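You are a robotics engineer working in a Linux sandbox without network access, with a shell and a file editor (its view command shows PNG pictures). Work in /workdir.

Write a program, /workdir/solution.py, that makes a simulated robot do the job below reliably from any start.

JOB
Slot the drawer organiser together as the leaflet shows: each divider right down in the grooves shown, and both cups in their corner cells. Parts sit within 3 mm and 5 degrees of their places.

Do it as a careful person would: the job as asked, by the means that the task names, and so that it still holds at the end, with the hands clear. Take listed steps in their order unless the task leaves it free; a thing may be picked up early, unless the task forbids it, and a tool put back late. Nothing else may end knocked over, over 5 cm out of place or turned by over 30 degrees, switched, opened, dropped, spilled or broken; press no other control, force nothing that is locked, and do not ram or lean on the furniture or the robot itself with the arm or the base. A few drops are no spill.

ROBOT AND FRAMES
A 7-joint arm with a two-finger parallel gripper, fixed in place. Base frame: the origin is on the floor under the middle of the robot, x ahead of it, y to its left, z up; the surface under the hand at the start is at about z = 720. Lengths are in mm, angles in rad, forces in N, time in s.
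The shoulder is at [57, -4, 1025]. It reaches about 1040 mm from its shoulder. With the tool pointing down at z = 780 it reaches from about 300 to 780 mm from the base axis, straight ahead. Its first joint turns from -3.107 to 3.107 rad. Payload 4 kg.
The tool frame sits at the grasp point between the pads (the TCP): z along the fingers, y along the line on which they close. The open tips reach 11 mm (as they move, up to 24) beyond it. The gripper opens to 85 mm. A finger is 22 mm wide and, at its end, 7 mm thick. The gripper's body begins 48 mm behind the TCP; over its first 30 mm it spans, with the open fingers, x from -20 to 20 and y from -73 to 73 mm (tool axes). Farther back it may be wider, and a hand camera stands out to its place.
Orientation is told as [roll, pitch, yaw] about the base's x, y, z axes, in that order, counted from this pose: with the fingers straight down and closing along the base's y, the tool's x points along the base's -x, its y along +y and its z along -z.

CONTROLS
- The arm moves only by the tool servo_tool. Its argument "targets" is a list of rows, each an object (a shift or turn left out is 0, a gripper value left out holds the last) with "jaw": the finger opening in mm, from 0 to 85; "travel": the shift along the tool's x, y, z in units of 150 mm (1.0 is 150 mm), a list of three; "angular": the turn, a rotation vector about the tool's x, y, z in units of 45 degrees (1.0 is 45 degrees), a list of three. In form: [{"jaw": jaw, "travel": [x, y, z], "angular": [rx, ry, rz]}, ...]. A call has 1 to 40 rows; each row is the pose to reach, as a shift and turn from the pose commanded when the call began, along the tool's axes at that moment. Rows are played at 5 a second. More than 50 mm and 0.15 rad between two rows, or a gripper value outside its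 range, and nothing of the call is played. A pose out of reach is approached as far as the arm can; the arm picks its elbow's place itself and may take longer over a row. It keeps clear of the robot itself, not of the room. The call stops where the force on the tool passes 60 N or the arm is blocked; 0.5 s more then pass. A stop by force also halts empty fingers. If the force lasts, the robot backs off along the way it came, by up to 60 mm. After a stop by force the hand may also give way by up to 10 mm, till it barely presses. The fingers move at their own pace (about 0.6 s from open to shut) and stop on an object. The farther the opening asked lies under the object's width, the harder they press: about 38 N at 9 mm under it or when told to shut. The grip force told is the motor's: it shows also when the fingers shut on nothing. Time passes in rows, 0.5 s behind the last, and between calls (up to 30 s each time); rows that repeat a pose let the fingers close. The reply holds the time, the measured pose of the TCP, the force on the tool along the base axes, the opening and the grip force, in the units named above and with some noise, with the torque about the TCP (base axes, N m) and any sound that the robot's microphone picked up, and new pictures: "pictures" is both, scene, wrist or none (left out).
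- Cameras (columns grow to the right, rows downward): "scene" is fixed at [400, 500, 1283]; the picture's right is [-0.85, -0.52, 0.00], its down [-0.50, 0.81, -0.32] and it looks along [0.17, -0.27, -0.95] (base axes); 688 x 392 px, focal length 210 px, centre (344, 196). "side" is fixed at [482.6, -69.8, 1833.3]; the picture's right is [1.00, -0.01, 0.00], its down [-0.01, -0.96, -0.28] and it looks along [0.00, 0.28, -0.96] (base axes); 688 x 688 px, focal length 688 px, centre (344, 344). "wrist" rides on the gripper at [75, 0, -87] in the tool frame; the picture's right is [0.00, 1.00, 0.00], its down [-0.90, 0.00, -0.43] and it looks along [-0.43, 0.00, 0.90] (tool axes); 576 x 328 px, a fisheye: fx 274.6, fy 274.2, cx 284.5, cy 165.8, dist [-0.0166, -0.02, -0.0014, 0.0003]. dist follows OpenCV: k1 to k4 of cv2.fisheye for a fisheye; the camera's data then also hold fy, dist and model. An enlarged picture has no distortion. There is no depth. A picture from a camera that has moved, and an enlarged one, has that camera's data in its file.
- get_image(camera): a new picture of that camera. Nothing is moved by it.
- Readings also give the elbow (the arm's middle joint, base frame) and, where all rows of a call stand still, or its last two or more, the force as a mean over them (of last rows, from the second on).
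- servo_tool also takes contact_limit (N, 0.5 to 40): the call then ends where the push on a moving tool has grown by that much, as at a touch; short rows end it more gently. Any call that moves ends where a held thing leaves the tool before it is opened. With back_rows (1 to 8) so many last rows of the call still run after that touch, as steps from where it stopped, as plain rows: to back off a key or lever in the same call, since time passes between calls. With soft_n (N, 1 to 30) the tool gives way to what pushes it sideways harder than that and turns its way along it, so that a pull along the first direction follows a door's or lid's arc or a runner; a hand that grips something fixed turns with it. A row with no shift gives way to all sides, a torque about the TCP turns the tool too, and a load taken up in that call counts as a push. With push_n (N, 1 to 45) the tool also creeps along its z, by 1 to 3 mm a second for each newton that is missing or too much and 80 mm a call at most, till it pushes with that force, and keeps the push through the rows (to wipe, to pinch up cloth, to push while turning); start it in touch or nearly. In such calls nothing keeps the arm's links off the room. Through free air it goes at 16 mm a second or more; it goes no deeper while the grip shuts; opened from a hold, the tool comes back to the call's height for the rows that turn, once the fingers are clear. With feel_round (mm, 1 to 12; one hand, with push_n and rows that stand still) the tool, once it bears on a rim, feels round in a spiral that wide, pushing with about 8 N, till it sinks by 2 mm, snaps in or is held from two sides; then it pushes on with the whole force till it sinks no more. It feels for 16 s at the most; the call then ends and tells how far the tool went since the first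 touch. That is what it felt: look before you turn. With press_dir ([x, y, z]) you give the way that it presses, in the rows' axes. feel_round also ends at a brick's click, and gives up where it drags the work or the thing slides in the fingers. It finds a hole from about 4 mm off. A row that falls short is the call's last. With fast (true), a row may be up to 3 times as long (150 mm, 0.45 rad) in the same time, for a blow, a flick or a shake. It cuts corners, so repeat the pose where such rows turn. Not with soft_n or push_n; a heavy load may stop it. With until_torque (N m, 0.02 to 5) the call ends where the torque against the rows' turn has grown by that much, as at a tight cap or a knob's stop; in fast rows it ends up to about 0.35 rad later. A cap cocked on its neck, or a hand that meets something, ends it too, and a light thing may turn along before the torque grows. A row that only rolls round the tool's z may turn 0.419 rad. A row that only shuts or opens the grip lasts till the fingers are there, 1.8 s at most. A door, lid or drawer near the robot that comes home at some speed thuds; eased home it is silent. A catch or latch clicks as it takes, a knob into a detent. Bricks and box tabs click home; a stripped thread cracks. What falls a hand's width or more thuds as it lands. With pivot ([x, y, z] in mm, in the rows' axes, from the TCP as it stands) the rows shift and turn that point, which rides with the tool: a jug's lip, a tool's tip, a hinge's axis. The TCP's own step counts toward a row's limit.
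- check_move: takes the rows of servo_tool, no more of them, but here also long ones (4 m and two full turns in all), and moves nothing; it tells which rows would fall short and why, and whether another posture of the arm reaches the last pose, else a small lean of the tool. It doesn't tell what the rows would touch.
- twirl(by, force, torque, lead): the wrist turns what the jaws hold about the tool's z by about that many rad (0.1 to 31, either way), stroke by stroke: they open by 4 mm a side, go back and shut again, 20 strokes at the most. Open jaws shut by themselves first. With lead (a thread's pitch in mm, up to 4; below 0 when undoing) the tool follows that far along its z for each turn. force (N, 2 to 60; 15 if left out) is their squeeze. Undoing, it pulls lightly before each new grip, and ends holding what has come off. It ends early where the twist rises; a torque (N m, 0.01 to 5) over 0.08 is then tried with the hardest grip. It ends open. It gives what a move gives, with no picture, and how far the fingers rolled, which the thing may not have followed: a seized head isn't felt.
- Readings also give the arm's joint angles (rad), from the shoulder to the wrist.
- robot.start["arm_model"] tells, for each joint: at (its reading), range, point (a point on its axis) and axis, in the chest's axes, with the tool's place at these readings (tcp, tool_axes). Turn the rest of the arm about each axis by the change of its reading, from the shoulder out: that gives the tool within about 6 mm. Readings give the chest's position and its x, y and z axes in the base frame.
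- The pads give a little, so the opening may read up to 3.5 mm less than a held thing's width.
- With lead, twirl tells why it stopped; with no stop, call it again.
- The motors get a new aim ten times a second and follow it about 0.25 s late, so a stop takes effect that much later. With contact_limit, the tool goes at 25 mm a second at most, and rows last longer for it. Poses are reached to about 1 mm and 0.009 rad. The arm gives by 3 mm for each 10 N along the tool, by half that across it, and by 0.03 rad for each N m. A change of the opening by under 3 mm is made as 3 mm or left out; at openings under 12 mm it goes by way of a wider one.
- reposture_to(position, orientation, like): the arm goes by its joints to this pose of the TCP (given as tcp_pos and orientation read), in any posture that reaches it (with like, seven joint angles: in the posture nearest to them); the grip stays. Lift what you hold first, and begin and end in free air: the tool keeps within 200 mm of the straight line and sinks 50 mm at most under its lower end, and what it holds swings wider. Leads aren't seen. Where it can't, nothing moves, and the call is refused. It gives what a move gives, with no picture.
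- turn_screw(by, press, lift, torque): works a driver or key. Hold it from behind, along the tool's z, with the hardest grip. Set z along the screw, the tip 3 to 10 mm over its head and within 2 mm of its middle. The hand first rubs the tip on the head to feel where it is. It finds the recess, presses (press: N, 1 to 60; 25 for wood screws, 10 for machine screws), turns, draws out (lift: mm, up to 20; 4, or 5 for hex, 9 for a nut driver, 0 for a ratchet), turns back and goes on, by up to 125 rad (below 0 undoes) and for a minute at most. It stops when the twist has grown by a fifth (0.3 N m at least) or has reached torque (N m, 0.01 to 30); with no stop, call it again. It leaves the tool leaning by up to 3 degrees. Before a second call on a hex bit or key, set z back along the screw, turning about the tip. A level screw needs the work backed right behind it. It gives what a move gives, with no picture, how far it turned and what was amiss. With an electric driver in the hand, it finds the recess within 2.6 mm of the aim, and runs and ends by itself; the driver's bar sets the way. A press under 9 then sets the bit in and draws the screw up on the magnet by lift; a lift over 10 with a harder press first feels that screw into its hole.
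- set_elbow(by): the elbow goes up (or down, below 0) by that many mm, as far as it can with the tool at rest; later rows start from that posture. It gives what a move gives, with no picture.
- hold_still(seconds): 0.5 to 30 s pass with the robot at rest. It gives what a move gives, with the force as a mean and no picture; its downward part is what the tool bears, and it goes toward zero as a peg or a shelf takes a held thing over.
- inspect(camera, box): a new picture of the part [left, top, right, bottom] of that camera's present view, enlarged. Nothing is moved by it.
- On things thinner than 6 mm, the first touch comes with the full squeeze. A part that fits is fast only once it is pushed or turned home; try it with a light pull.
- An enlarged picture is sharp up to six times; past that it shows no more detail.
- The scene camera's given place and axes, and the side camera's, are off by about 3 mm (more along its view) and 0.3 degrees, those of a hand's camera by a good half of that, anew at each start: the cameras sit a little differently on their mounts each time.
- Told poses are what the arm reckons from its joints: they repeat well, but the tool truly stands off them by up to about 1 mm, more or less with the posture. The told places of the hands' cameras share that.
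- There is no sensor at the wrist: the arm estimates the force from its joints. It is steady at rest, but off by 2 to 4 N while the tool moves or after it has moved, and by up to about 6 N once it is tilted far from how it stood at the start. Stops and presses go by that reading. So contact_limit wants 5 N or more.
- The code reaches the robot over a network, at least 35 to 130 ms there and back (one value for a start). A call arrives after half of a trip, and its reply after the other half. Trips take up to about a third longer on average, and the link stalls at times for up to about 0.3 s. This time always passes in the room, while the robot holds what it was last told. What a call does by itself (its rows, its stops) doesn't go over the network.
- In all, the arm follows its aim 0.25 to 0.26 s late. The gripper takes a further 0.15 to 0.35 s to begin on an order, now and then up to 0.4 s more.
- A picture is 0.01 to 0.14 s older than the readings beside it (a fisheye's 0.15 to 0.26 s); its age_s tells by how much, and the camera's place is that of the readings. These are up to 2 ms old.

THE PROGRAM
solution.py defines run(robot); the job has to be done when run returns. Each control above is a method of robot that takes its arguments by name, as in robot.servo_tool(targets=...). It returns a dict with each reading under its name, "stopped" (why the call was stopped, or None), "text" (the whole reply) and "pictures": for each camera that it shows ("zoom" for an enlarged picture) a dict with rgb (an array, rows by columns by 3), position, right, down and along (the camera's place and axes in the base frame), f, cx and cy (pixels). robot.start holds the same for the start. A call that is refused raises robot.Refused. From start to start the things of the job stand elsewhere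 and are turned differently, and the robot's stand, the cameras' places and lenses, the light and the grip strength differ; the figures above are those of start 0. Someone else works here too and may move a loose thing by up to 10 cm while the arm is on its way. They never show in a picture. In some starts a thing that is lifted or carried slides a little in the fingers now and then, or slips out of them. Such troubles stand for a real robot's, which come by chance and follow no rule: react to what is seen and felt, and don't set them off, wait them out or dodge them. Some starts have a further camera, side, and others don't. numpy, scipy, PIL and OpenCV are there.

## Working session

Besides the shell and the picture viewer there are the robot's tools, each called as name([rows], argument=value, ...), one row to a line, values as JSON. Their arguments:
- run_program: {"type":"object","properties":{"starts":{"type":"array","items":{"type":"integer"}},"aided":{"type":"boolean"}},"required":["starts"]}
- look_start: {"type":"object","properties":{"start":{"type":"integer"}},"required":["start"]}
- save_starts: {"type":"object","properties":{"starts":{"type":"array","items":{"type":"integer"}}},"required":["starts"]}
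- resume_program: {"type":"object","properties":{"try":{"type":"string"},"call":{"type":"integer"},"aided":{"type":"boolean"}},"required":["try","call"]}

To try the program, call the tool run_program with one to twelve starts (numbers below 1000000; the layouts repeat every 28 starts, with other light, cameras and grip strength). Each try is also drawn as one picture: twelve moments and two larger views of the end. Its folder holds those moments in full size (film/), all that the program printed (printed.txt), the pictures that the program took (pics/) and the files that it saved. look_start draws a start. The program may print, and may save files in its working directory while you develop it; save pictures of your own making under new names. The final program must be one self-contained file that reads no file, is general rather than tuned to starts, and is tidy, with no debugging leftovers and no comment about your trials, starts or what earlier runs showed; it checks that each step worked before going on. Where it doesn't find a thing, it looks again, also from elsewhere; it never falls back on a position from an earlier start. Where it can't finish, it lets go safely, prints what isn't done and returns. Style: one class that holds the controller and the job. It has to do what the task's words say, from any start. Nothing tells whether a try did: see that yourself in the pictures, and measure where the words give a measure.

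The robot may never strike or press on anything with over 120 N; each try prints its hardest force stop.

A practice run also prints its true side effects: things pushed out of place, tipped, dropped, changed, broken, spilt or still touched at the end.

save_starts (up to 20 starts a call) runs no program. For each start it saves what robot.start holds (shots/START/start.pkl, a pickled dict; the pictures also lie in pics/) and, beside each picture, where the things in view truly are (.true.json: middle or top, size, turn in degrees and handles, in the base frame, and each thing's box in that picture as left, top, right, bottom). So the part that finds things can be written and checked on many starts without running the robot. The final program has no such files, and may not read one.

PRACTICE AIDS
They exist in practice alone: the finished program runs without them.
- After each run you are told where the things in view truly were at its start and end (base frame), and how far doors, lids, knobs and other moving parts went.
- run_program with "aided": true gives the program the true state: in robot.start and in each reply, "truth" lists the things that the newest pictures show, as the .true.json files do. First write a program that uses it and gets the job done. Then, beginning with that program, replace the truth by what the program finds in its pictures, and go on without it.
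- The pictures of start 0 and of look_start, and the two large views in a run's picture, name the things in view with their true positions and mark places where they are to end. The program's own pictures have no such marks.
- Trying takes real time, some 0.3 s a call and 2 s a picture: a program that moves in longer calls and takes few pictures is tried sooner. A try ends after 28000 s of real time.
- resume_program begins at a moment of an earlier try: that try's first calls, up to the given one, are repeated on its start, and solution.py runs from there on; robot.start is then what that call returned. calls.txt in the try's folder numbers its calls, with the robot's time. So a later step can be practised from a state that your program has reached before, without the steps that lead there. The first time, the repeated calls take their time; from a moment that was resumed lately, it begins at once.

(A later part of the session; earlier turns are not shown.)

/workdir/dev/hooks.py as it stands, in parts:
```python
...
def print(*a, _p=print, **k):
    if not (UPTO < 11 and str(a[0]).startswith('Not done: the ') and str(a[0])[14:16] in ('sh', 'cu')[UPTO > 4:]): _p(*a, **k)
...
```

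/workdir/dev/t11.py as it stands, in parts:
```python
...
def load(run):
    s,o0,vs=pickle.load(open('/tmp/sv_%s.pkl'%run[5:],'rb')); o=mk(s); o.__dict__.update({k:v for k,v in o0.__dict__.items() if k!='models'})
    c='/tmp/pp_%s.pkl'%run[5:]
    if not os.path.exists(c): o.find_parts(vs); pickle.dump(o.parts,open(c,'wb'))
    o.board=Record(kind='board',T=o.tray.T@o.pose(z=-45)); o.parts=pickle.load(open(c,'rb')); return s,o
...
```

run_program(starts=[1000,1001,1002,1003,1004,1005,1006,1007,1008,1009,1010,1011], aided=false)

```text
start 1000: the program ran to its end; ended at 469 s after 250 calls; force stops 0; side effects: none; picture: runs/033_start1000/film.png
truly, at the start (base frame, mm): long divider middle [404.0, 206.0, 752.0], turned -45.0 degrees; cross divider middle [337.0, 462.0, 752.0], turned -45.0 degrees; square cup middle [335.0, 626.0, 759.0], turned -22.0 degrees; long divider middle [593.0, 395.0, 752.0], turned -45.0 degrees; cross divider middle [660.0, 139.0, 752.0], turned -45.0 degrees; square cup middle [796.0, 83.0, 759.0], turned 48.0 degrees; short divider middle [343.0, 541.0, 752.0], turned -45.0 degrees; short divider middle [262.0, 460.0, 752.0], turned -45.0 degrees; short divider middle [739.0, 145.0, 752.0], turned -45.0 degrees; short divider middle [658.0, 63.0, 752.0], turned -45.0 degrees; short divider middle [697.0, 25.0, 752.0], turned -45.0 degrees
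truly, at the end (base frame, mm): long divider middle [476.0, 278.0, 757.0], turned -45.0 degrees; cross divider middle [579.0, 222.0, 757.0], turned -45.0 degrees; square cup middle [555.0, 154.0, 764.0], turned -45.0 degrees; long divider middle [523.0, 325.0, 757.0], turned -45.0 degrees; cross divider middle [535.0, 266.0, 757.0], turned -45.0 degrees; square cup middle [649.0, 247.0, 764.0], turned 45.0 degrees; short divider middle [465.0, 429.0, 757.0], turned -45.0 degrees; short divider middle [504.0, 390.0, 757.0], turned -45.0 degrees; short divider middle [543.0, 351.0, 757.0], turned -45.0 degrees; short divider middle [457.0, 344.0, 757.0], turned -45.0 degrees; short divider middle [372.0, 336.0, 757.0], turned -45.0 degrees; bamboo drawer tray middle [499.0, 301.0, 754.0], turned -45.0 degrees; organiser kit board middle [499.0, 301.0, 732.0], turned -45.0 degrees; organiser leaflet middle [744.0, 504.0, 853.0], turned -40.0 degrees
truly, parts that move: vice handle turns from 0 (shut) to 4900 (open) degrees: 0 at the start, 0 to 0 on the way, 0 at the end

start 1001: the program ran to its end; ended at 498 s after 265 calls; force stops 0; side effects: none; picture: runs/033_start1001/film.png
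truly, at the start (base frame, mm): long divider middle [439.0, 170.0, 752.0], turned -45.0 degrees; cross divider middle [373.0, 426.0, 752.0], turned -45.0 degrees; square cup middle [371.0, 583.0, 759.0], turned 116.0 degrees; long divider middle [629.0, 360.0, 752.0], turned -45.0 degrees; cross divider middle [695.0, 104.0, 752.0], turned -45.0 degrees; square cup middle [839.0, 80.0, 759.0], turned -48.0 degrees; short divider middle [378.0, 506.0, 752.0], turned -45.0 degrees; short divider middle [297.0, 424.0, 752.0], turned -45.0 degrees; short divider middle [774.0, 109.0, 752.0], turned -45.0 degrees; short divider middle [693.0, 28.0, 752.0], turned -45.0 degrees; short divider middle [732.0, -11.0, 752.0], turned -45.0 degrees; bamboo drawer tray middle [534.0, 265.0, 754.0], turned -45.0 degrees; organiser kit board middle [534.0, 265.0, 732.0], turned -45.0 degrees
truly, at the end (base frame, mm): long divider middle [512.0, 243.0, 757.0], turned -45.0 degrees; cross divider middle [615.0, 186.0, 757.0], turned -45.0 degrees; square cup middle [683.0, 212.0, 764.0], turned 45.0 degrees; long divider middle [558.0, 289.0, 757.0], turned -45.0 degrees; cross divider middle [571.0, 230.0, 757.0], turned -45.0 degrees; square cup middle [590.0, 118.0, 764.0], turned 45.0 degrees; short divider middle [500.0, 394.0, 757.0], turned -45.0 degrees; short divider middle [539.0, 355.0, 757.0], turned -45.0 degrees; short divider middle [578.0, 316.0, 757.0], turned -45.0 degrees; short divider middle [493.0, 309.0, 757.0], turned -45.0 degrees; short divider middle [407.0, 301.0, 757.0], turned -45.0 degrees; bamboo drawer tray middle [535.0, 265.0, 754.0], turned -45.0 degrees; organiser kit board middle [534.0, 265.0, 732.0], turned -45.0 degrees; organiser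 leaflet middle [740.0, 466.0, 853.0], turned -40.0 degrees
truly, parts that move: vice handle turns from 0 (shut) to 4900 (open) degrees: 0 at the start, 0 to 0 on the way, 0 at the end; vice jaw slides from -2 (shut) to 55 (open) mm: -2 at the start, -2 to -2 on the way, -2 at the end

start 1002: the program ran to its end; ended at 546 s after 271 calls; force stops 0; side effects: none; picture: runs/033_start1002/film.png
truly, at the start (base frame, mm): long divider middle [404.0, 276.0, 752.0], turned -45.0 degrees; cross divider middle [337.0, 532.0, 752.0], turned -45.0 degrees; square cup middle [307.0, 669.0, 759.0], turned 76.0 degrees; long divider middle [616.0, 491.0, 740.0], turned 137.0 degrees; cross divider middle [660.0, 210.0, 752.0], turned -45.0 degrees; square cup middle [865.0, 147.0, 753.0], turned 38.0 degrees; short divider middle [343.0, 612.0, 752.0], turned -45.0 degrees; short divider middle [262.0, 530.0, 752.0], turned -45.0 degrees; short divider middle [739.0, 216.0, 752.0], turned -45.0 degrees; short divider middle [658.0, 134.0, 752.0], turned -45.0 degrees; short divider middle [697.0, 95.0, 752.0], turned -45.0 degrees; bamboo drawer tray middle [499.0, 371.0, 754.0], turned -45.0 degrees; organiser kit board middle [499.0, 371.0, 732.0], turned -45.0 degrees
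truly, at the end (base frame, mm): long divider middle [476.0, 349.0, 757.0], turned -45.0 degrees; cross divider middle [579.0, 293.0, 757.0], turned -45.0 degrees; square cup middle [648.0, 318.0, 764.0], turned -45.0 degrees; long divider middle [523.0, 395.0, 757.0], turned -45.0 degrees; cross divider middle [535.0, 337.0, 757.0], turned -45.0 degrees; square cup middle [555.0, 225.0, 764.0], turned -45.0 degrees; short divider middle [465.0, 500.0, 757.0], turned -45.0 degrees; short divider middle [504.0, 461.0, 757.0], turned -45.0 degrees; short divider middle [542.0, 422.0, 757.0], turned -45.0 degrees; short divider middle [458.0, 415.0, 757.0], turned -45.0 degrees; short divider middle [372.0, 407.0, 757.0], turned -45.0 degrees; bamboo drawer tray middle [499.0, 372.0, 754.0], turned -45.0 degrees; organiser kit board middle [499.0, 371.0, 732.0], turned -45.0 degrees; organiser leaflet middle [743.0, 595.0, 853.0], turned -53.0 degrees
truly, parts that move: vice handle turns from 0 (shut) to 4900 (open) degrees: 0 at the start, 0 to 0 on the way, 0 at the end; vice jaw slides from -2 (shut) to 55 (open) mm: -2 at the start, -2 to -2 on the way, -2 at the end

start 1003: the program ran to its end; ended at 539 s after 291 calls; force stops 0; side effects: none; picture: runs/033_start1003/film.png
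truly, at the start (base frame, mm): long divider middle [404.0, 135.0, 752.0], turned -45.0 degrees; cross divider middle [337.0, 391.0, 752.0], turned -45.0 degrees; square cup middle [300.0, 563.0, 759.0], turned -111.0 degrees; long divider middle [593.0, 324.0, 752.0], turned -45.0 degrees; cross divider middle [660.0, 68.0, 752.0], turned -45.0 degrees; square cup middle [872.0, 9.0, 752.0], turned 41.0 degrees; short divider middle [343.0, 470.0, 752.0], turned -45.0 degrees; short divider middle [262.0, 389.0, 752.0], turned -45.0 degrees; short divider middle [739.0, 74.0, 752.0], turned -45.0 degrees; short divider middle [658.0, -7.0, 752.0], turned -45.0 degrees; short divider middle [696.0, -46.0, 752.0], turned -45.0 degrees; bamboo drawer tray middle [499.0, 230.0, 754.0], turned -45.0 degrees; organiser kit board middle [499.0, 230.0, 732.0], turned -45.0 degrees
truly, at the end (base frame, mm): long divider middle [477.0, 207.0, 757.0], turned -45.0 degrees; cross divider middle [580.0, 151.0, 757.0], turned -45.0 degrees; square cup middle [649.0, 177.0, 764.0], turned -135.0 degrees; long divider middle [523.0, 254.0, 757.0], turned -45.0 degrees; cross divider middle [536.0, 195.0, 757.0], turned -45.0 degrees; square cup middle [556.0, 83.0, 764.0], turned -135.0 degrees; short divider middle [465.0, 358.0, 757.0], turned -45.0 degrees; short divider middle [504.0, 319.0, 757.0], turned -45.0 degrees; short divider middle [543.0, 280.0, 757.0], turned -45.0 degrees; short divider middle [458.0, 273.0, 757.0], turned -45.0 degrees; short divider middle [372.0, 265.0, 757.0], turned -45.0 degrees; bamboo drawer tray middle [500.0, 230.0, 754.0], turned -45.0 degrees; organiser kit board middle [499.0, 230.0, 732.0], turned -45.0 degrees; organiser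 leaflet middle [716.0, 465.0, 853.0], turned -60.0 degrees
truly, parts that move: vice handle turns from 0 (shut) to 4900 (open) degrees: 0 at the start, 0 to 0 on the way, 0 at the end; vice jaw slides from -2 (shut) to 55 (open) mm: -2 at the start, -2 to -2 on the way, -2 at the end

start 1004: the program ran to its end; ended at 469 s after 250 calls; force stops 0; side effects: none; picture: runs/033_start1004/film.png
truly, at the start (base frame, mm): long divider middle [333.0, 206.0, 752.0], turned -45.0 degrees; cross divider middle [267.0, 462.0, 752.0], turned -45.0 degrees; square cup middle [261.0, 616.0, 759.0], turned -148.0 degrees; long divider middle [523.0, 395.0, 752.0], turned -45.0 degrees; cross divider middle [589.0, 139.0, 752.0], turned -45.0 degrees; square cup middle [748.0, 82.0, 759.0], turned -49.0 degrees; short divider middle [272.0, 541.0, 752.0], turned -45.0 degrees; short divider middle [191.0, 460.0, 752.0], turned -45.0 degrees; short divider middle [668.0, 145.0, 752.0], turned -45.0 degrees; short divider middle [587.0, 64.0, 752.0], turned -45.0 degrees; short divider middle [626.0, 25.0, 752.0], turned -45.0 degrees
truly, at the end (base frame, mm): long divider middle [406.0, 278.0, 757.0], turned -45.0 degrees; cross divider middle [508.0, 222.0, 757.0], turned -45.0 degrees; square cup middle [484.0, 154.0, 764.0], turned -135.0 degrees; long divider middle [452.0, 325.0, 757.0], turned -45.0 degrees; cross divider middle [465.0, 266.0, 757.0], turned -45.0 degrees; square cup middle [578.0, 248.0, 764.0], turned -45.0 degrees; short divider middle [394.0, 429.0, 757.0], turned -45.0 degrees; short divider middle [433.0, 390.0, 757.0], turned -45.0 degrees; short divider middle [472.0, 351.0, 757.0], turned -45.0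 degrees; short divider middle [387.0, 344.0, 757.0], turned -45.0 degrees; short divider middle [301.0, 336.0, 757.0], turned -45.0 degrees; bamboo drawer tray middle [429.0, 301.0, 754.0], turned -45.0 degrees; organiser kit board middle [428.0, 301.0, 732.0], turned -45.0 degrees; organiser leaflet middle [721.0, 450.0, 853.0], turned -30.0 degrees
truly, parts that move: vice handle turns from 0 (shut) to 4900 (open) degrees: 0 at the start, 0 to 0 on the way, 0 at the end; vice jaw slides from -2 (shut) to 55 (open) mm: -2 at the start, -2 to -2 on the way, -2 at the end

start 1005: the program ran to its end; ended at 1198 s after 396 calls; force stops 0; side effects: none; picture: runs/033_start1005/film.png
truly, at the start (base frame, mm): long divider middle [439.0, 170.0, 752.0], turned -45.0 degrees; cross divider middle [373.0, 426.0, 752.0], turned -45.0 degrees; square cup middle [376.0, 584.0, 759.0], turned -61.0 degrees; long divider middle [629.0, 360.0, 752.0], turned -45.0 degrees; cross divider middle [695.0, 104.0, 752.0], turned -45.0 degrees; square cup middle [860.0, 71.0, 759.0], turned 28.0 degrees; short divider middle [378.0, 506.0, 752.0], turned -45.0 degrees; short divider middle [297.0, 424.0, 752.0], turned -45.0 degrees; short divider middle [774.0, 109.0, 752.0], turned -45.0 degrees; short divider middle [693.0, 28.0, 752.0], turned -45.0 degrees; short divider middle [732.0, -11.0, 752.0], turned -45.0 degrees; bamboo drawer tray middle [534.0, 265.0, 754.0], turned -45.0 degrees; organiser kit board middle [534.0, 265.0, 732.0], turned -45.0 degrees
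truly, at the end (base frame, mm): long divider middle [512.0, 242.0, 757.0], turned -45.0 degrees; cross divider middle [615.0, 186.0, 757.0], turned -45.0 degrees; square cup middle [684.0, 211.0, 764.0], turned -135.0 degrees; long divider middle [559.0, 289.0, 757.0], turned -45.0 degrees; cross divider middle [571.0, 230.0, 757.0], turned -45.0 degrees; square cup middle [209.0, -23.0, 72.0], turned 68.0 degrees; short divider middle [501.0, 394.0, 757.0], turned -45.0 degrees; short divider middle [540.0, 355.0, 757.0], turned -45.0 degrees; short divider middle [578.0, 316.0, 757.0], turned -45.0 degrees; short divider middle [493.0, 308.0, 757.0], turned -45.0 degrees; short divider middle [407.0, 301.0, 757.0], turned -45.0 degrees; orange t-shirt middle [901.0, -156.0, 764.0], its own corners (two of the hem, then the upper outer ends) [[840.0, -228.0, 723.0], [895.0, -136.0, 722.0], [935.0, -304.0, 732.0], [810.0, -163.0, 721.0]], the middle of its top edge [1001.0, -101.0, 725.0], 12% lying open
truly, parts that move: vice handle turns from 0 (shut) to 4900 (open) degrees: 0 at the start, 0 to 0 on the way, 0 at the end; vice jaw slides from -2 (shut) to 55 (open) mm: -2 at the start, -2 to -2 on the way, -2 at the end
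Stopped: no cup was found.
Not done: the cup part at 143, -66 mm in the tray.

start 1006: the program ran to its end; ended at 521 s after 265 calls; force stops 0; side effects: none; picture: runs/033_start1006/film.png
truly, at the start (base frame, mm): long divider middle [368.0, 241.0, 752.0], turned -45.0 degrees; cross divider middle [302.0, 497.0, 752.0], turned -45.0 degrees; square cup middle [284.0, 679.0, 759.0], turned 132.0 degrees; long divider middle [558.0, 431.0, 752.0], turned -45.0 degrees; cross divider middle [624.0, 175.0, 752.0], turned -45.0 degrees; square cup middle [802.0, 95.0, 755.0], turned 82.0 degrees; short divider middle [308.0, 576.0, 752.0], turned -45.0 degrees; short divider middle [226.0, 495.0, 752.0], turned -45.0 degrees; short divider middle [704.0, 180.0, 752.0], turned -45.0 degrees; short divider middle [622.0, 99.0, 752.0], turned -45.0 degrees; short divider middle [661.0, 60.0, 752.0], turned -45.0 degrees
truly, at the end (base frame, mm): long divider middle [441.0, 313.0, 757.0], turned -45.0 degrees; cross divider middle [544.0, 257.0, 757.0], turned -45.0 degrees; square cup middle [613.0, 282.0, 764.0], turned 135.0 degrees; long divider middle [488.0, 359.0, 757.0], turned -45.0 degrees; cross divider middle [500.0, 301.0, 757.0], turned -45.0 degrees; square cup middle [520.0, 189.0, 764.0], turned -135.0 degrees; short divider middle [430.0, 464.0, 757.0], turned -45.0 degrees; short divider middle [469.0, 425.0, 757.0], turned -45.0 degrees; short divider middle [508.0, 387.0, 757.0], turned -45.0 degrees; short divider middle [423.0, 379.0, 757.0], turned -46.0 degrees; short divider middle [336.0, 371.0, 757.0], turned -45.0 degrees; bamboo drawer tray middle [464.0, 336.0, 754.0], turned -45.0 degrees; organiser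 kit board middle [463.0, 336.0, 732.0], turned -45.0 degrees; organiser leaflet middle [681.0, 582.0, 853.0], turned -48.0 degrees
truly, parts that move: vice handle turns from 0 (shut) to 4900 (open) degrees: 0 at the start, 0 to 0 on the way, 0 at the end; vice jaw slides from -2 (shut) to 55 (open) mm: -2 at the start, -2 to -2 on the way, -2 at the end

start 1007: the program ran to its end; ended at 624 s after 322 calls; force stops 0; side effects: none; picture: runs/033_start1007/film.png
truly, at the start (base frame, mm): long divider middle [368.0, 241.0, 752.0], turned -45.0 degrees; cross divider middle [302.0, 497.0, 752.0], turned -45.0 degrees; square cup middle [248.0, 658.0, 759.0], turned -3.0 degrees; long divider middle [558.0, 431.0, 752.0], turned -45.0 degrees; cross divider middle [624.0, 175.0, 752.0], turned -45.0 degrees; square cup middle [785.0, 158.0, 759.0], turned 25.0 degrees; short divider middle [308.0, 576.0, 752.0], turned -45.0 degrees; short divider middle [226.0, 495.0, 752.0], turned -45.0 degrees; short divider middle [704.0, 180.0, 752.0], turned -45.0 degrees; short divider middle [622.0, 99.0, 752.0], turned -45.0 degrees; short divider middle [661.0, 60.0, 752.0], turned -45.0 degrees
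truly, at the end (base frame, mm): long divider middle [441.0, 313.0, 757.0], turned -45.0 degrees; cross divider middle [544.0, 258.0, 757.0], turned -45.0 degrees; square cup middle [520.0, 189.0, 764.0], turned -45.0 degrees; long divider middle [488.0, 360.0, 757.0], turned -45.0 degrees; cross divider middle [500.0, 301.0, 757.0], turned -45.0 degrees; square cup middle [613.0, 282.0, 764.0], turned 45.0 degrees; short divider middle [430.0, 465.0, 757.0], turned -45.0 degrees; short divider middle [469.0, 426.0, 757.0], turned -45.0 degrees; short divider middle [508.0, 387.0, 757.0], turned -45.0 degrees; short divider middle [423.0, 379.0, 757.0], turned -46.0 degrees; short divider middle [337.0, 371.0, 757.0], turned -45.0 degrees; bamboo drawer tray middle [464.0, 336.0, 754.0], turned -45.0 degrees; organiser kit board middle [464.0, 336.0, 732.0], turned -45.0 degrees; organiser leaflet middle [688.0, 525.0, 853.0], turned -40.0 degrees
truly, parts that move: vice handle turns from 0 (shut) to 4900 (open) degrees: 0 at the start, 0 to 0 on the way, 0 at the end; vice jaw slides from -2 (shut) to 55 (open) mm: -2 at the start, -2 to -2 on the way, -2 at the end

start 1008: the program ran to its end; ended at 623 s after 287 calls; force stops 0; side effects: none; picture: runs/033_start1008/film.png
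truly, at the start (base frame, mm): long divider middle [439.0, 100.0, 752.0], turned -45.0 degrees; cross divider middle [373.0, 356.0, 752.0], turned -45.0 degrees; square cup middle [290.0, 550.0, 752.0], turned -63.0 degrees; long divider middle [629.0, 289.0, 752.0], turned -45.0 degrees; cross divider middle [695.0, 33.0, 752.0], turned -45.0 degrees; square cup middle [867.0, 15.0, 759.0], turned 126.0 degrees; short divider middle [378.0, 435.0, 752.0], turned -45.0 degrees; short divider middle [297.0, 353.0, 752.0], turned -45.0 degrees; short divider middle [774.0, 39.0, 752.0], turned -45.0 degrees; short divider middle [693.0, -43.0, 752.0], turned -45.0 degrees; short divider middle [732.0, -81.0, 752.0], turned -45.0 degrees; bamboo drawer tray middle [534.0, 194.0, 754.0], turned -45.0 degrees; organiser kit board middle [534.0, 194.0, 732.0], turned -45.0 degrees
truly, at the end (base frame, mm): long divider middle [512.0, 172.0, 757.0], turned -45.0 degrees; cross divider middle [615.0, 116.0, 757.0], turned -45.0 degrees; square cup middle [684.0, 140.0, 764.0], turned -135.0 degrees; long divider middle [558.0, 218.0, 757.0], turned -45.0 degrees; cross divider middle [571.0, 160.0, 757.0], turned -45.0 degrees; square cup middle [591.0, 47.0, 764.0], turned -135.0 degrees; short divider middle [501.0, 323.0, 757.0], turned -45.0 degrees; short divider middle [539.0, 284.0, 757.0], turned -45.0 degrees; short divider middle [578.0, 245.0, 757.0], turned -45.0 degrees; short divider middle [493.0, 238.0, 757.0], turned -45.0 degrees; short divider middle [407.0, 230.0, 757.0], turned -45.0 degrees; bamboo drawer tray middle [535.0, 195.0, 754.0], turned -45.0 degrees; organiser kit board middle [534.0, 195.0, 732.0], turned -45.0 degrees; organiser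 leaflet middle [817.0, 370.0, 853.0], turned -46.0 degrees
truly, parts that move: vice handle turns from 0 (shut) to 4900 (open) degrees: 0 at the start, 0 to 0 on the way, 0 at the end

start 1009: the program ran to its end; ended at 478 s after 249 calls; force stops 0; side effects: none; picture: runs/033_start1009/film.png
truly, at the start (base frame, mm): long divider middle [368.0, 241.0, 752.0], turned -45.0 degrees; cross divider middle [302.0, 497.0, 752.0], turned -45.0 degrees; square cup middle [285.0, 653.0, 759.0], turned 108.0 degrees; long divider middle [558.0, 431.0, 752.0], turned -45.0 degrees; cross divider middle [624.0, 175.0, 752.0], turned -45.0 degrees; square cup middle [750.0, 134.0, 759.0], turned -45.0 degrees; short divider middle [308.0, 576.0, 752.0], turned -45.0 degrees; short divider middle [226.0, 495.0, 752.0], turned -45.0 degrees; short divider middle [704.0, 180.0, 752.0], turned -45.0 degrees; short divider middle [622.0, 99.0, 752.0], turned -45.0 degrees; short divider middle [661.0, 60.0, 752.0], turned -45.0 degrees; bamboo drawer tray middle [463.0, 336.0, 754.0], turned -45.0 degrees; organiser kit board middle [463.0, 336.0, 732.0], turned -45.0 degrees; organiser leaflet middle [704.0, 540.0, 853.0], turned -46.0 degrees
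truly, at the end (base frame, mm): long divider middle [441.0, 314.0, 757.0], turned -45.0 degrees; cross divider middle [544.0, 258.0, 757.0], turned -45.0 degrees; square cup middle [520.0, 190.0, 764.0], turned 45.0 degrees; long divider middle [488.0, 360.0, 757.0], turned -45.0 degrees; cross divider middle [500.0, 301.0, 757.0], turned -45.0 degrees; square cup middle [613.0, 283.0, 764.0], turned -45.0 degrees; short divider middle [429.0, 465.0, 757.0], turned -45.0 degrees; short divider middle [468.0, 426.0, 757.0], turned -45.0 degrees; short divider middle [507.0, 387.0, 757.0], turned -45.0 degrees; short divider middle [422.0, 379.0, 757.0], turned -45.0 degrees; short divider middle [336.0, 371.0, 757.0], turned -45.0 degrees; bamboo drawer tray middle [464.0, 336.0, 754.0], turned -45.0 degrees; organiser kit board middle [463.0, 336.0, 732.0], turned -45.0 degrees; organiser leaflet middle [704.0, 540.0, 853.0], turned -46.0 degrees
truly, parts that move: vice handle turns from 0 (shut) to 4900 (open) degrees: 0 at the start, 0 to 0 on the way, 0 at the end; vice jaw slides from -2 (shut) to 55 (open) mm: -2 at the start, -2 to -2 on the way, -2 at the end

start 1010: the program ran to its end; ended at 504 s after 264 calls; force stops 0; side effects: none; picture: runs/033_start1010/film.png
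truly, at the start (base frame, mm): long divider middle [404.0, 276.0, 752.0], turned -45.0 degrees; cross divider middle [337.0, 532.0, 752.0], turned -45.0 degrees; square cup middle [243.0, 704.0, 754.0], turned 91.0 degrees; long divider middle [593.0, 466.0, 752.0], turned -45.0 degrees; cross divider middle [660.0, 210.0, 752.0], turned -45.0 degrees; square cup middle [785.0, 170.0, 759.0], turned -45.0 degrees; short divider middle [343.0, 612.0, 752.0], turned -45.0 degrees; short divider middle [262.0, 530.0, 752.0], turned -45.0 degrees; short divider middle [739.0, 216.0, 752.0], turned -45.0 degrees; short divider middle [658.0, 134.0, 752.0], turned -45.0 degrees; short divider middle [697.0, 95.0, 752.0], turned -45.0 degrees
truly, at the end (base frame, mm): long divider middle [476.0, 348.0, 757.0], turned -45.0 degrees; cross divider middle [579.0, 292.0, 757.0], turned -45.0 degrees; square cup middle [556.0, 224.0, 764.0], turned 45.0 degrees; long divider middle [523.0, 395.0, 757.0], turned -45.0 degrees; cross divider middle [536.0, 336.0, 757.0], turned -45.0 degrees; square cup middle [649.0, 317.0, 764.0], turned -45.0 degrees; short divider middle [465.0, 499.0, 757.0], turned -45.0 degrees; short divider middle [504.0, 461.0, 757.0], turned -45.0 degrees; short divider middle [543.0, 422.0, 757.0], turned -45.0 degrees; short divider middle [458.0, 414.0, 757.0], turned -45.0 degrees; short divider middle [372.0, 407.0, 757.0], turned -45.0 degrees; bamboo drawer tray middle [500.0, 371.0, 754.0], turned -45.0 degrees; organiser kit board middle [499.0, 371.0, 732.0], turned -45.0 degrees; organiser leaflet middle [705.0, 612.0, 853.0], turned -53.0 degrees
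truly, parts that move: vice handle turns from 0 (shut) to 4900 (open) degrees: 0 at the start, 0 to 0 on the way, 0 at the end; vice jaw slides from -2 (shut) to 55 (open) mm: -2 at the start, -2 to -2 on the way, -2 at the end

start 1011: the program ran to its end; ended at 723 s after 339 calls; force stops 0; side effects: none; picture: runs/033_start1011/film.png
truly, at the start (base frame, mm): long divider middle [439.0, 241.0, 752.0], turned -45.0 degrees; cross divider middle [373.0, 497.0, 752.0], turned -45.0 degrees; square cup middle [333.0, 637.0, 759.0], turned -79.0 degrees; long divider middle [629.0, 430.0, 752.0], turned -45.0 degrees; cross divider middle [695.0, 175.0, 752.0], turned -45.0 degrees; square cup middle [830.0, 126.0, 759.0], turned -68.0 degrees; short divider middle [378.0, 576.0, 752.0], turned -45.0 degrees; short divider middle [297.0, 495.0, 752.0], turned -45.0 degrees; short divider middle [774.0, 180.0, 752.0], turned -45.0 degrees; short divider middle [693.0, 99.0, 752.0], turned -45.0 degrees; short divider middle [732.0, 60.0, 752.0], turned -45.0 degrees
truly, at the end (base frame, mm): long divider middle [511.0, 313.0, 757.0], turned -45.0 degrees; cross divider middle [614.0, 257.0, 757.0], turned -45.0 degrees; square cup middle [683.0, 283.0, 764.0], turned -45.0 degrees; long divider middle [558.0, 360.0, 757.0], turned -45.0 degrees; cross divider middle [570.0, 301.0, 757.0], turned -45.0 degrees; square cup middle [591.0, 190.0, 764.0], turned -45.0 degrees; short divider middle [500.0, 465.0, 757.0], turned -45.0 degrees; short divider middle [539.0, 426.0, 757.0], turned -45.0 degrees; short divider middle [578.0, 387.0, 757.0], turned -45.0 degrees; short divider middle [492.0, 379.0, 757.0], turned -45.0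 degrees; short divider middle [407.0, 372.0, 757.0], turned -45.0 degrees; bamboo drawer tray middle [534.0, 336.0, 754.0], turned -45.0 degrees; organiser kit board middle [534.0, 336.0, 732.0], turned -45.0 degrees; organiser leaflet middle [807.0, 488.0, 853.0], turned -42.0 degrees
truly, parts that move: vice jaw slides from -2 (shut) to 55 (open) mm: -2 at the start, -2 to -2 on the way, -2 at the end
```

```bash
cd /workdir/runs/033_start1005; ls . pics film | head -120 | tr '\n' ' '; echo; awk 'NR>=215' calls.txt | awk '{printf "%s:%s:%s  ", $1,$2,substr($4,1,5)}'
```

```text
.: calls.txt film film.png pics printed.txt solution.py  film: 00_0s.png 01_51s.png 02_94s.png 03_124s.png 04_175s.png 05_247s.png 06_344s.png 07_478s.png 08_732s.png 09_873s.png 10_1025s.png 11_1198s.png  pics: 000_scene.json 000_scene.png 000_side.json 000_side.png 000_wrist.json 000_wrist.png 001_wrist.json 001_wrist.png 006_wrist.json 006_wrist.png 009_wrist.json 009_wrist.png 011_wrist.json 011_wrist.png 014_wrist.json 014_wrist.png 016_wrist.json 016_wrist.png 019_wrist.json 019_wrist.png 022_wrist.json 022_wrist.png 031_wrist.json 031_wrist.png 032_zoom.json 032_zoom.png 034_wrist.json 034_wrist.png 035_zoom.json 035_zoom.png 046_wrist.json 046_wrist.png 048_wrist.json 048_wrist.png 057_wrist.json 057_wrist.png 058_zoom.json 058_zoom.png 062_wrist.json 062_wrist.png 069_wrist.json 069_wrist.png 070_zoom.json 070_zoom.png 075_wrist.json 075_wrist.png 076_zoom.json 076_zoom.png 078_wrist.json 078_wrist.png 079_zoom.json 079_zoom.png 090_wrist.json 090_wrist.png 092_wrist.json 092_wrist.png 100_wrist.json 100_wrist.png 101_zoom.json 101_zoom.png 104_wrist.json 104_wrist.png 105_zoom.json 105_zoom.png 112_wrist.json 112_wrist.png 119_wrist.json 119_wrist.png 120_zoom.json 120_zoom.png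 124_wrist.json 124_wrist.png 125_zoom.json 125_zoom.png 128_wrist.json 128_wrist.png 129_zoom.json 129_zoom.png 138_wrist.json 138_wrist.png 141_wrist.json 141_wrist.png 149_wrist.json 149_wrist.png 150_zoom.json 150_zoom.png 152_wrist.json 152_wrist.png 153_zoom.json 153_zoom.png 162_wrist.json 162_wrist.png 165_wrist.json 165_wrist.png 172_wrist.json 172_wrist.png 173_zoom.json 
215:376.0:get_i  216:377.1:servo  217:380.0:servo  218:381.6:servo  219:383.4:servo  220:384.9:servo  221:389.5:servo  222:389.6:get_i  223:390.0:inspe  224:391.2:servo  225:391.3:get_i  226:391.6:inspe  227:397.0:servo  228:401.8:servo  229:404.2:servo  230:406.3:servo  231:408.4:servo  232:409.4:servo  233:410.8:servo  234:410.9:get_i  235:415.1:servo  236:415.2:get_i  237:416.2:servo  238:419.1:servo  239:420.7:servo  240:422.5:servo  241:424.1:servo  242:429.4:servo  243:430.2:servo  244:430.3:get_i  245:430.6:inspe  246:431.9:servo  247:431.9:get_i  248:432.2:inspe  249:437.7:servo  250:442.4:servo  251:444.9:servo  252:446.9:servo  253:449.1:servo  254:450.1:servo  255:452.0:servo  256:452.1:get_i  257:454.6:servo  258:454.7:get_i  259:455.8:servo  260:459.1:servo  261:460.7:servo  262:462.4:servo  263:464.0:servo  264:469.4:servo  265:470.6:servo  266:470.7:get_i  267:472.2:servo  268:472.2:get_i  269:477.9:servo  270:482.6:servo  271:485.1:servo  272:487.1:servo  273:488.9:servo  274:493.3:servo  275:493.4:get_i  276:496.4:servo  277:496.5:get_i  278:497.6:servo  279:500.9:servo  280:502.6:servo  281:504.4:servo  282:508.1:servo  283:513.5:servo  284:516.4:servo  285:516.5:get_i  286:518.0:servo  287:519.8:servo  288:521.8:servo  289:523.8:servo  290:524.8:servo  291:529.8:servo  292:529.8:get_i  293:531.0:servo  294:534.2:servo  295:536.0:servo  296:537.8:servo  297:539.4:servo  298:541.8:servo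  299:546.1:servo  300:546.2:get_i  301:550.5:servo  302:550.6:get_i  303:555.1:servo  304:555.2:get_i  305:590.6:servo  306:593.4:servo  307:593.5:get_i  308:597.7:servo  309:597.8:get_i  310:602.1:servo  311:602.2:get_i  312:637.5:servo  313:640.3:servo  314:640.4:get_i  315:644.7:servo  316:644.8:get_i  317:649.1:servo  318:649.2:get_i  319:684.6:servo  320:687.4:servo  321:687.5:get_i  322:691.8:servo  323:691.9:get_i  324:696.2:servo  325:696.3:get_i  326:731.7:servo  327:734.5:servo  328:734.6:get_i  329:738.9:servo  330:739.0:get_i  331:743.5:servo  332:743.5:get_i  333:778.9:servo  334:781.7:servo  335:781.8:get_i  336:786.1:servo  337:786.2:get_i  338:790.5:servo  339:790.6:get_i  340:826.1:servo  341:828.9:servo  342:829.0:get_i  343:833.3:servo  344:833.4:get_i  345:837.8:servo  346:837.8:get_i  347:873.2:servo  348:876.2:servo  349:876.3:get_i  350:880.6:servo  351:880.6:get_i  352:885.0:servo  353:885.0:get_i  354:918.9:servo  355:921.9:servo  356:922.0:get_i  357:926.3:servo  358:926.4:get_i  359:930.7:servo  360:930.8:get_i  361:966.2:servo  362:969.0:servo  363:969.1:get_i  364:973.4:servo  365:973.4:get_i  366:977.7:servo  367:977.8:get_i  368:1013.3:servo  369:1016.3:servo  370:1016.4:get_i  371:1020.8:servo  372:1020.9:get_i  373:1025.4:servo  374:1025.5:get_i  375:1060.9:servo  376:1063.9:servo  377:1064.0:get_i  378:1068.3:servo  379:1068.4:get_i  380:1072.7:servo  381:1072.8:get_i  382:1108.2:servo  383:1111.0:servo  384:1111.1:get_i  385:1115.3:servo  386:1115.4:get_i  387:1119.7:servo  388:1119.8:get_i  389:1155.2:servo  390:1158.0:servo  391:1158.1:get_i  392:1162.3:servo  393:1162.4:get_i  394:1166.7:servo  395:1166.8:get_i  396:1197.7:servo  
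```

View /workdir/runs/033_start1005/film.png

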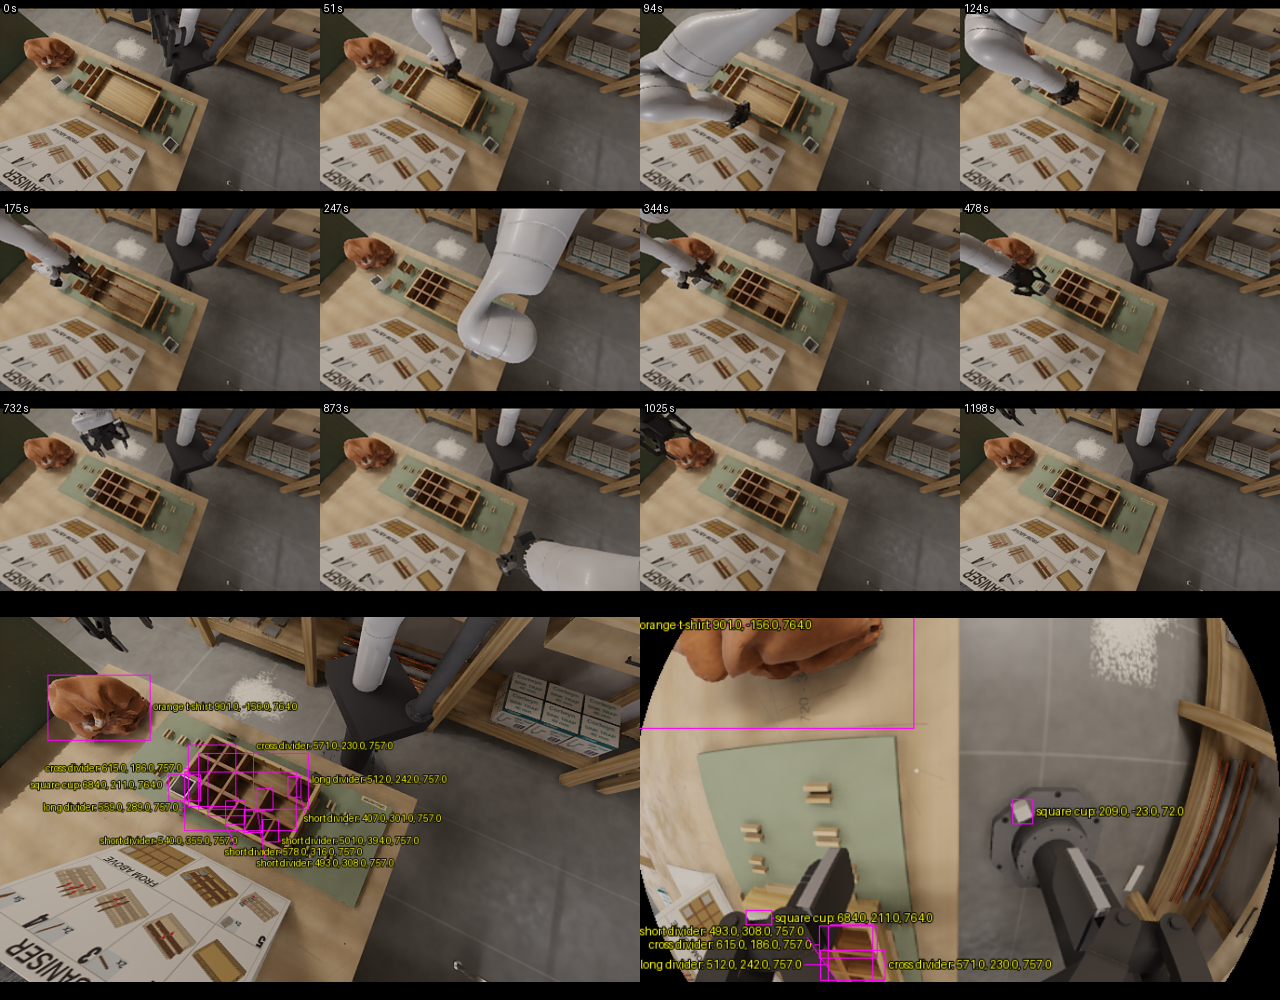

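```bash
cd /workdir/runs/033_start1005; ls pics | grep -E "^(25[6-9]|2[6-9][0-9]|30[0-4])_wrist.png" | tr '\n' ' '; python - <<'E'
import cv2, numpy as np, json, glob, os
fs=[f for f in sorted(glob.glob('pics/*_wrist.png')) if 257<=int(os.path.basename(f)[:3])<=303]
ims=[]
for f in fs:
    im=cv2.imread(f); cv2.putText(im,os.path.basename(f)[:3],(5,20),0,0.7,(0,255,255),2); ims.append(im)
    j=json.load(open(f[:-3]+'json')); print(f, {k:np.round(j[k],2).tolist() for k in j if k in('position','along','right')})
while len(ims)%3: ims.append(ims[0]*0)
cv2.imwrite('/tmp/a.png',np.vstack([np.hstack(ims[i:i+3]) for i in range(0,len(ims),3)]))
E
sed -n 276,299p calls.txt
```

```text
258_wrist.png 261_wrist.png 271_wrist.png 273_wrist.png 282_wrist.png 285_wrist.png 294_wrist.png 297_wrist.png pics/258_wrist.png {'position': [559.0, 372.2, 928.3], 'right': [0.7, -0.71, -0.0], 'along': [-0.4, -0.39, -0.83]}
pics/261_wrist.png {'position': [558.8, 372.6, 904.4], 'right': [0.7, -0.71, 0.0], 'along': [-0.4, -0.4, -0.83]}
pics/271_wrist.png {'position': [512.6, 391.5, 964.1], 'right': [0.71, -0.71, 0.0], 'along': [-0.3, -0.3, -0.9]}
pics/273_wrist.png {'position': [784.7, 41.7, 902.2], 'right': [0.71, -0.7, -0.01], 'along': [-0.31, -0.31, -0.9]}
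pics/282_wrist.png {'position': [471.1, 364.3, 927.1], 'right': [0.71, -0.71, 0.0], 'along': [-0.39, -0.39, -0.83]}
pics/285_wrist.png {'position': [472.3, 364.4, 904.7], 'right': [0.71, -0.71, 0.0], 'along': [-0.39, -0.39, -0.83]}
pics/294_wrist.png {'position': [449.7, 407.5, 964.2], 'right': [0.71, -0.71, 0.0], 'along': [-0.3, -0.31, -0.9]}
pics/297_wrist.png {'position': [442.8, 618.9, 932.7], 'right': [0.48, -0.88, -0.0], 'along': [-0.38, -0.2, -0.9]}
276 496.4 s servo_tool
277 496.5 s get_image
278 497.6 s servo_tool
279 500.9 s servo_tool
280 502.6 s servo_tool
281 504.4 s servo_tool
282 508.1 s servo_tool
283 513.5 s servo_tool
284 516.4 s servo_tool
285 516.5 s get_image
286 518.0 s servo_tool
287 519.8 s servo_tool
288 521.8 s servo_tool
289 523.8 s servo_tool
290 524.8 s servo_tool
291 529.8 s servo_tool
292 529.8 s get_image
293 531.0 s servo_tool
294 534.2 s servo_tool
295 536.0 s servo_tool
296 537.8 s servo_tool
297 539.4 s servo_tool
298 541.8 s servo_tool
299 546.1 s servo_tool
```

View /tmp/a.png

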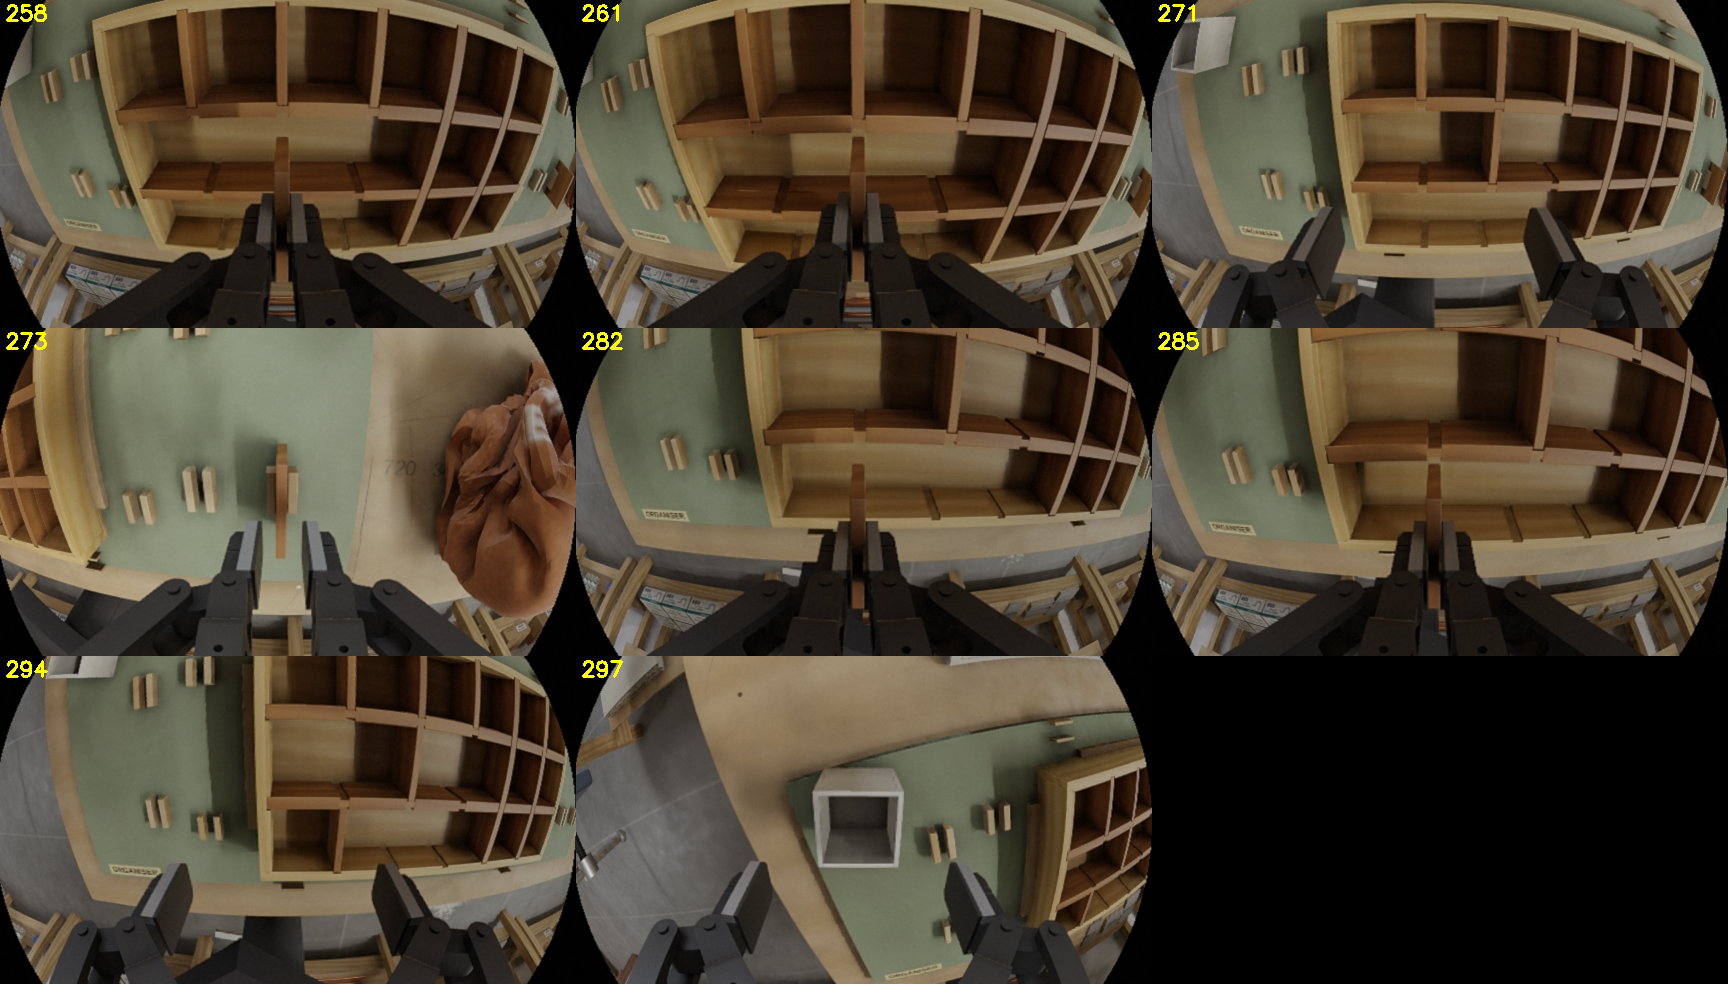

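```bash
cd /workdir/runs/033_start1005; python - <<'E'
import cv2, numpy as np, json, glob, os
fs=[f for f in sorted(glob.glob('pics/*_wrist.png')) if 304<=int(os.path.basename(f)[:3])][:9]
ims=[]
for f in fs:
    im=cv2.imread(f); cv2.putText(im,os.path.basename(f)[:3],(5,20),0,0.7,(0,255,255),2); ims.append(im)
    j=json.load(open(f[:-3]+'json')); print(f, {k:np.round(j[k],2).tolist() for k in j if k in('position','along','right')})
while len(ims)%3: ims.append(ims[0]*0)
cv2.imwrite('/tmp/a.png',np.vstack([np.hstack(ims[i:i+3]) for i in range(0,len(ims),3)]))
E
```

```text
pics/305_wrist.png {'position': [748.9, 142.1, 949.4], 'right': [-0.71, -0.71, -0.0], 'along': [-0.38, 0.39, -0.84]}
pics/307_wrist.png {'position': [750.9, 141.2, 925.7], 'right': [-0.71, -0.71, 0.0], 'along': [-0.41, 0.41, -0.82]}
pics/315_wrist.png {'position': [679.4, 269.9, 965.6], 'right': [0.7, -0.71, -0.0], 'along': [-0.31, -0.3, -0.91]}
pics/317_wrist.png {'position': [890.7, 86.2, 936.1], 'right': [0.48, -0.88, -0.0], 'along': [-0.09, -0.05, -0.99]}
pics/326_wrist.png {'position': [259.5, 373.9, 918.2], 'right': [0.73, 0.68, 0.0], 'along': [0.07, -0.06, -1.0]}
pics/333_wrist.png {'position': [337.8, 398.9, 932.6], 'right': [0.68, -0.73, 0.0], 'along': [-0.32, -0.3, -0.9]}
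pics/342_wrist.png {'position': [301.8, 272.9, 1054.8], 'right': [0.71, 0.7, 0.0], 'along': [0.3, -0.31, -0.9]}
pics/344_wrist.png {'position': [450.4, 315.0, 1054.3], 'right': [0.71, -0.7, -0.01], 'along': [-0.31, -0.3, -0.9]}
pics/346_wrist.png {'position': [406.8, 165.0, 1054.7], 'right': [-0.71, -0.7, -0.0], 'along': [-0.3, 0.31, -0.9]}
```

View /tmp/a.png

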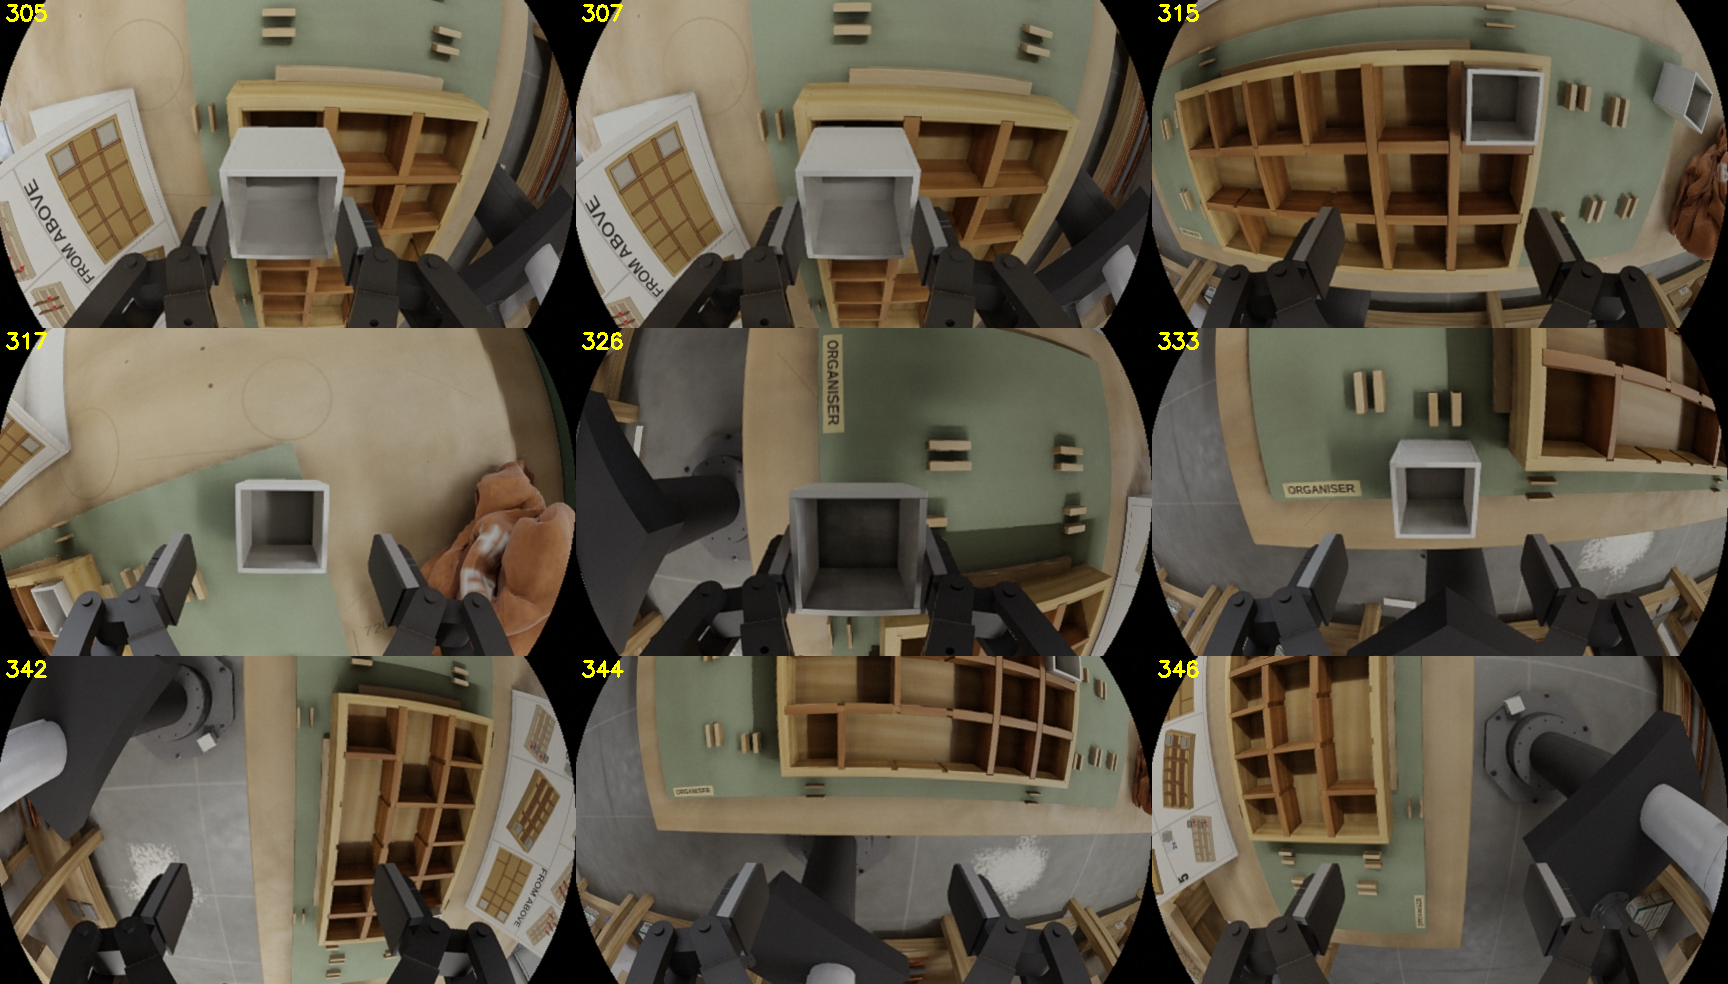

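```bash
cd /workdir; cat > dev/ends.py <<'E'
import cv2, numpy as np, glob, sys, os
ims=[]
for d in sorted(glob.glob(f'runs/{sys.argv[1]}_start*')):
    f=sorted(glob.glob(d+'/pics/*_wrist.png'))[-1]
    im=cv2.imread(f)[:300, 20:460]; im=np.clip(im.astype(float)*min(120/im.mean(),2),0,255).astype(np.uint8)
    cv2.putText(im,d.split('start')[1],(5,290),0,0.7,(0,255,255),2); ims.append(im)
while len(ims)%4: ims.append(ims[0]*0)
cv2.imwrite('/tmp/a.png',np.vstack([np.hstack(ims[i:i+4]) for i in range(0,len(ims),4)]))
E
python dev/ends.py 033
```

```text
(no output)
```

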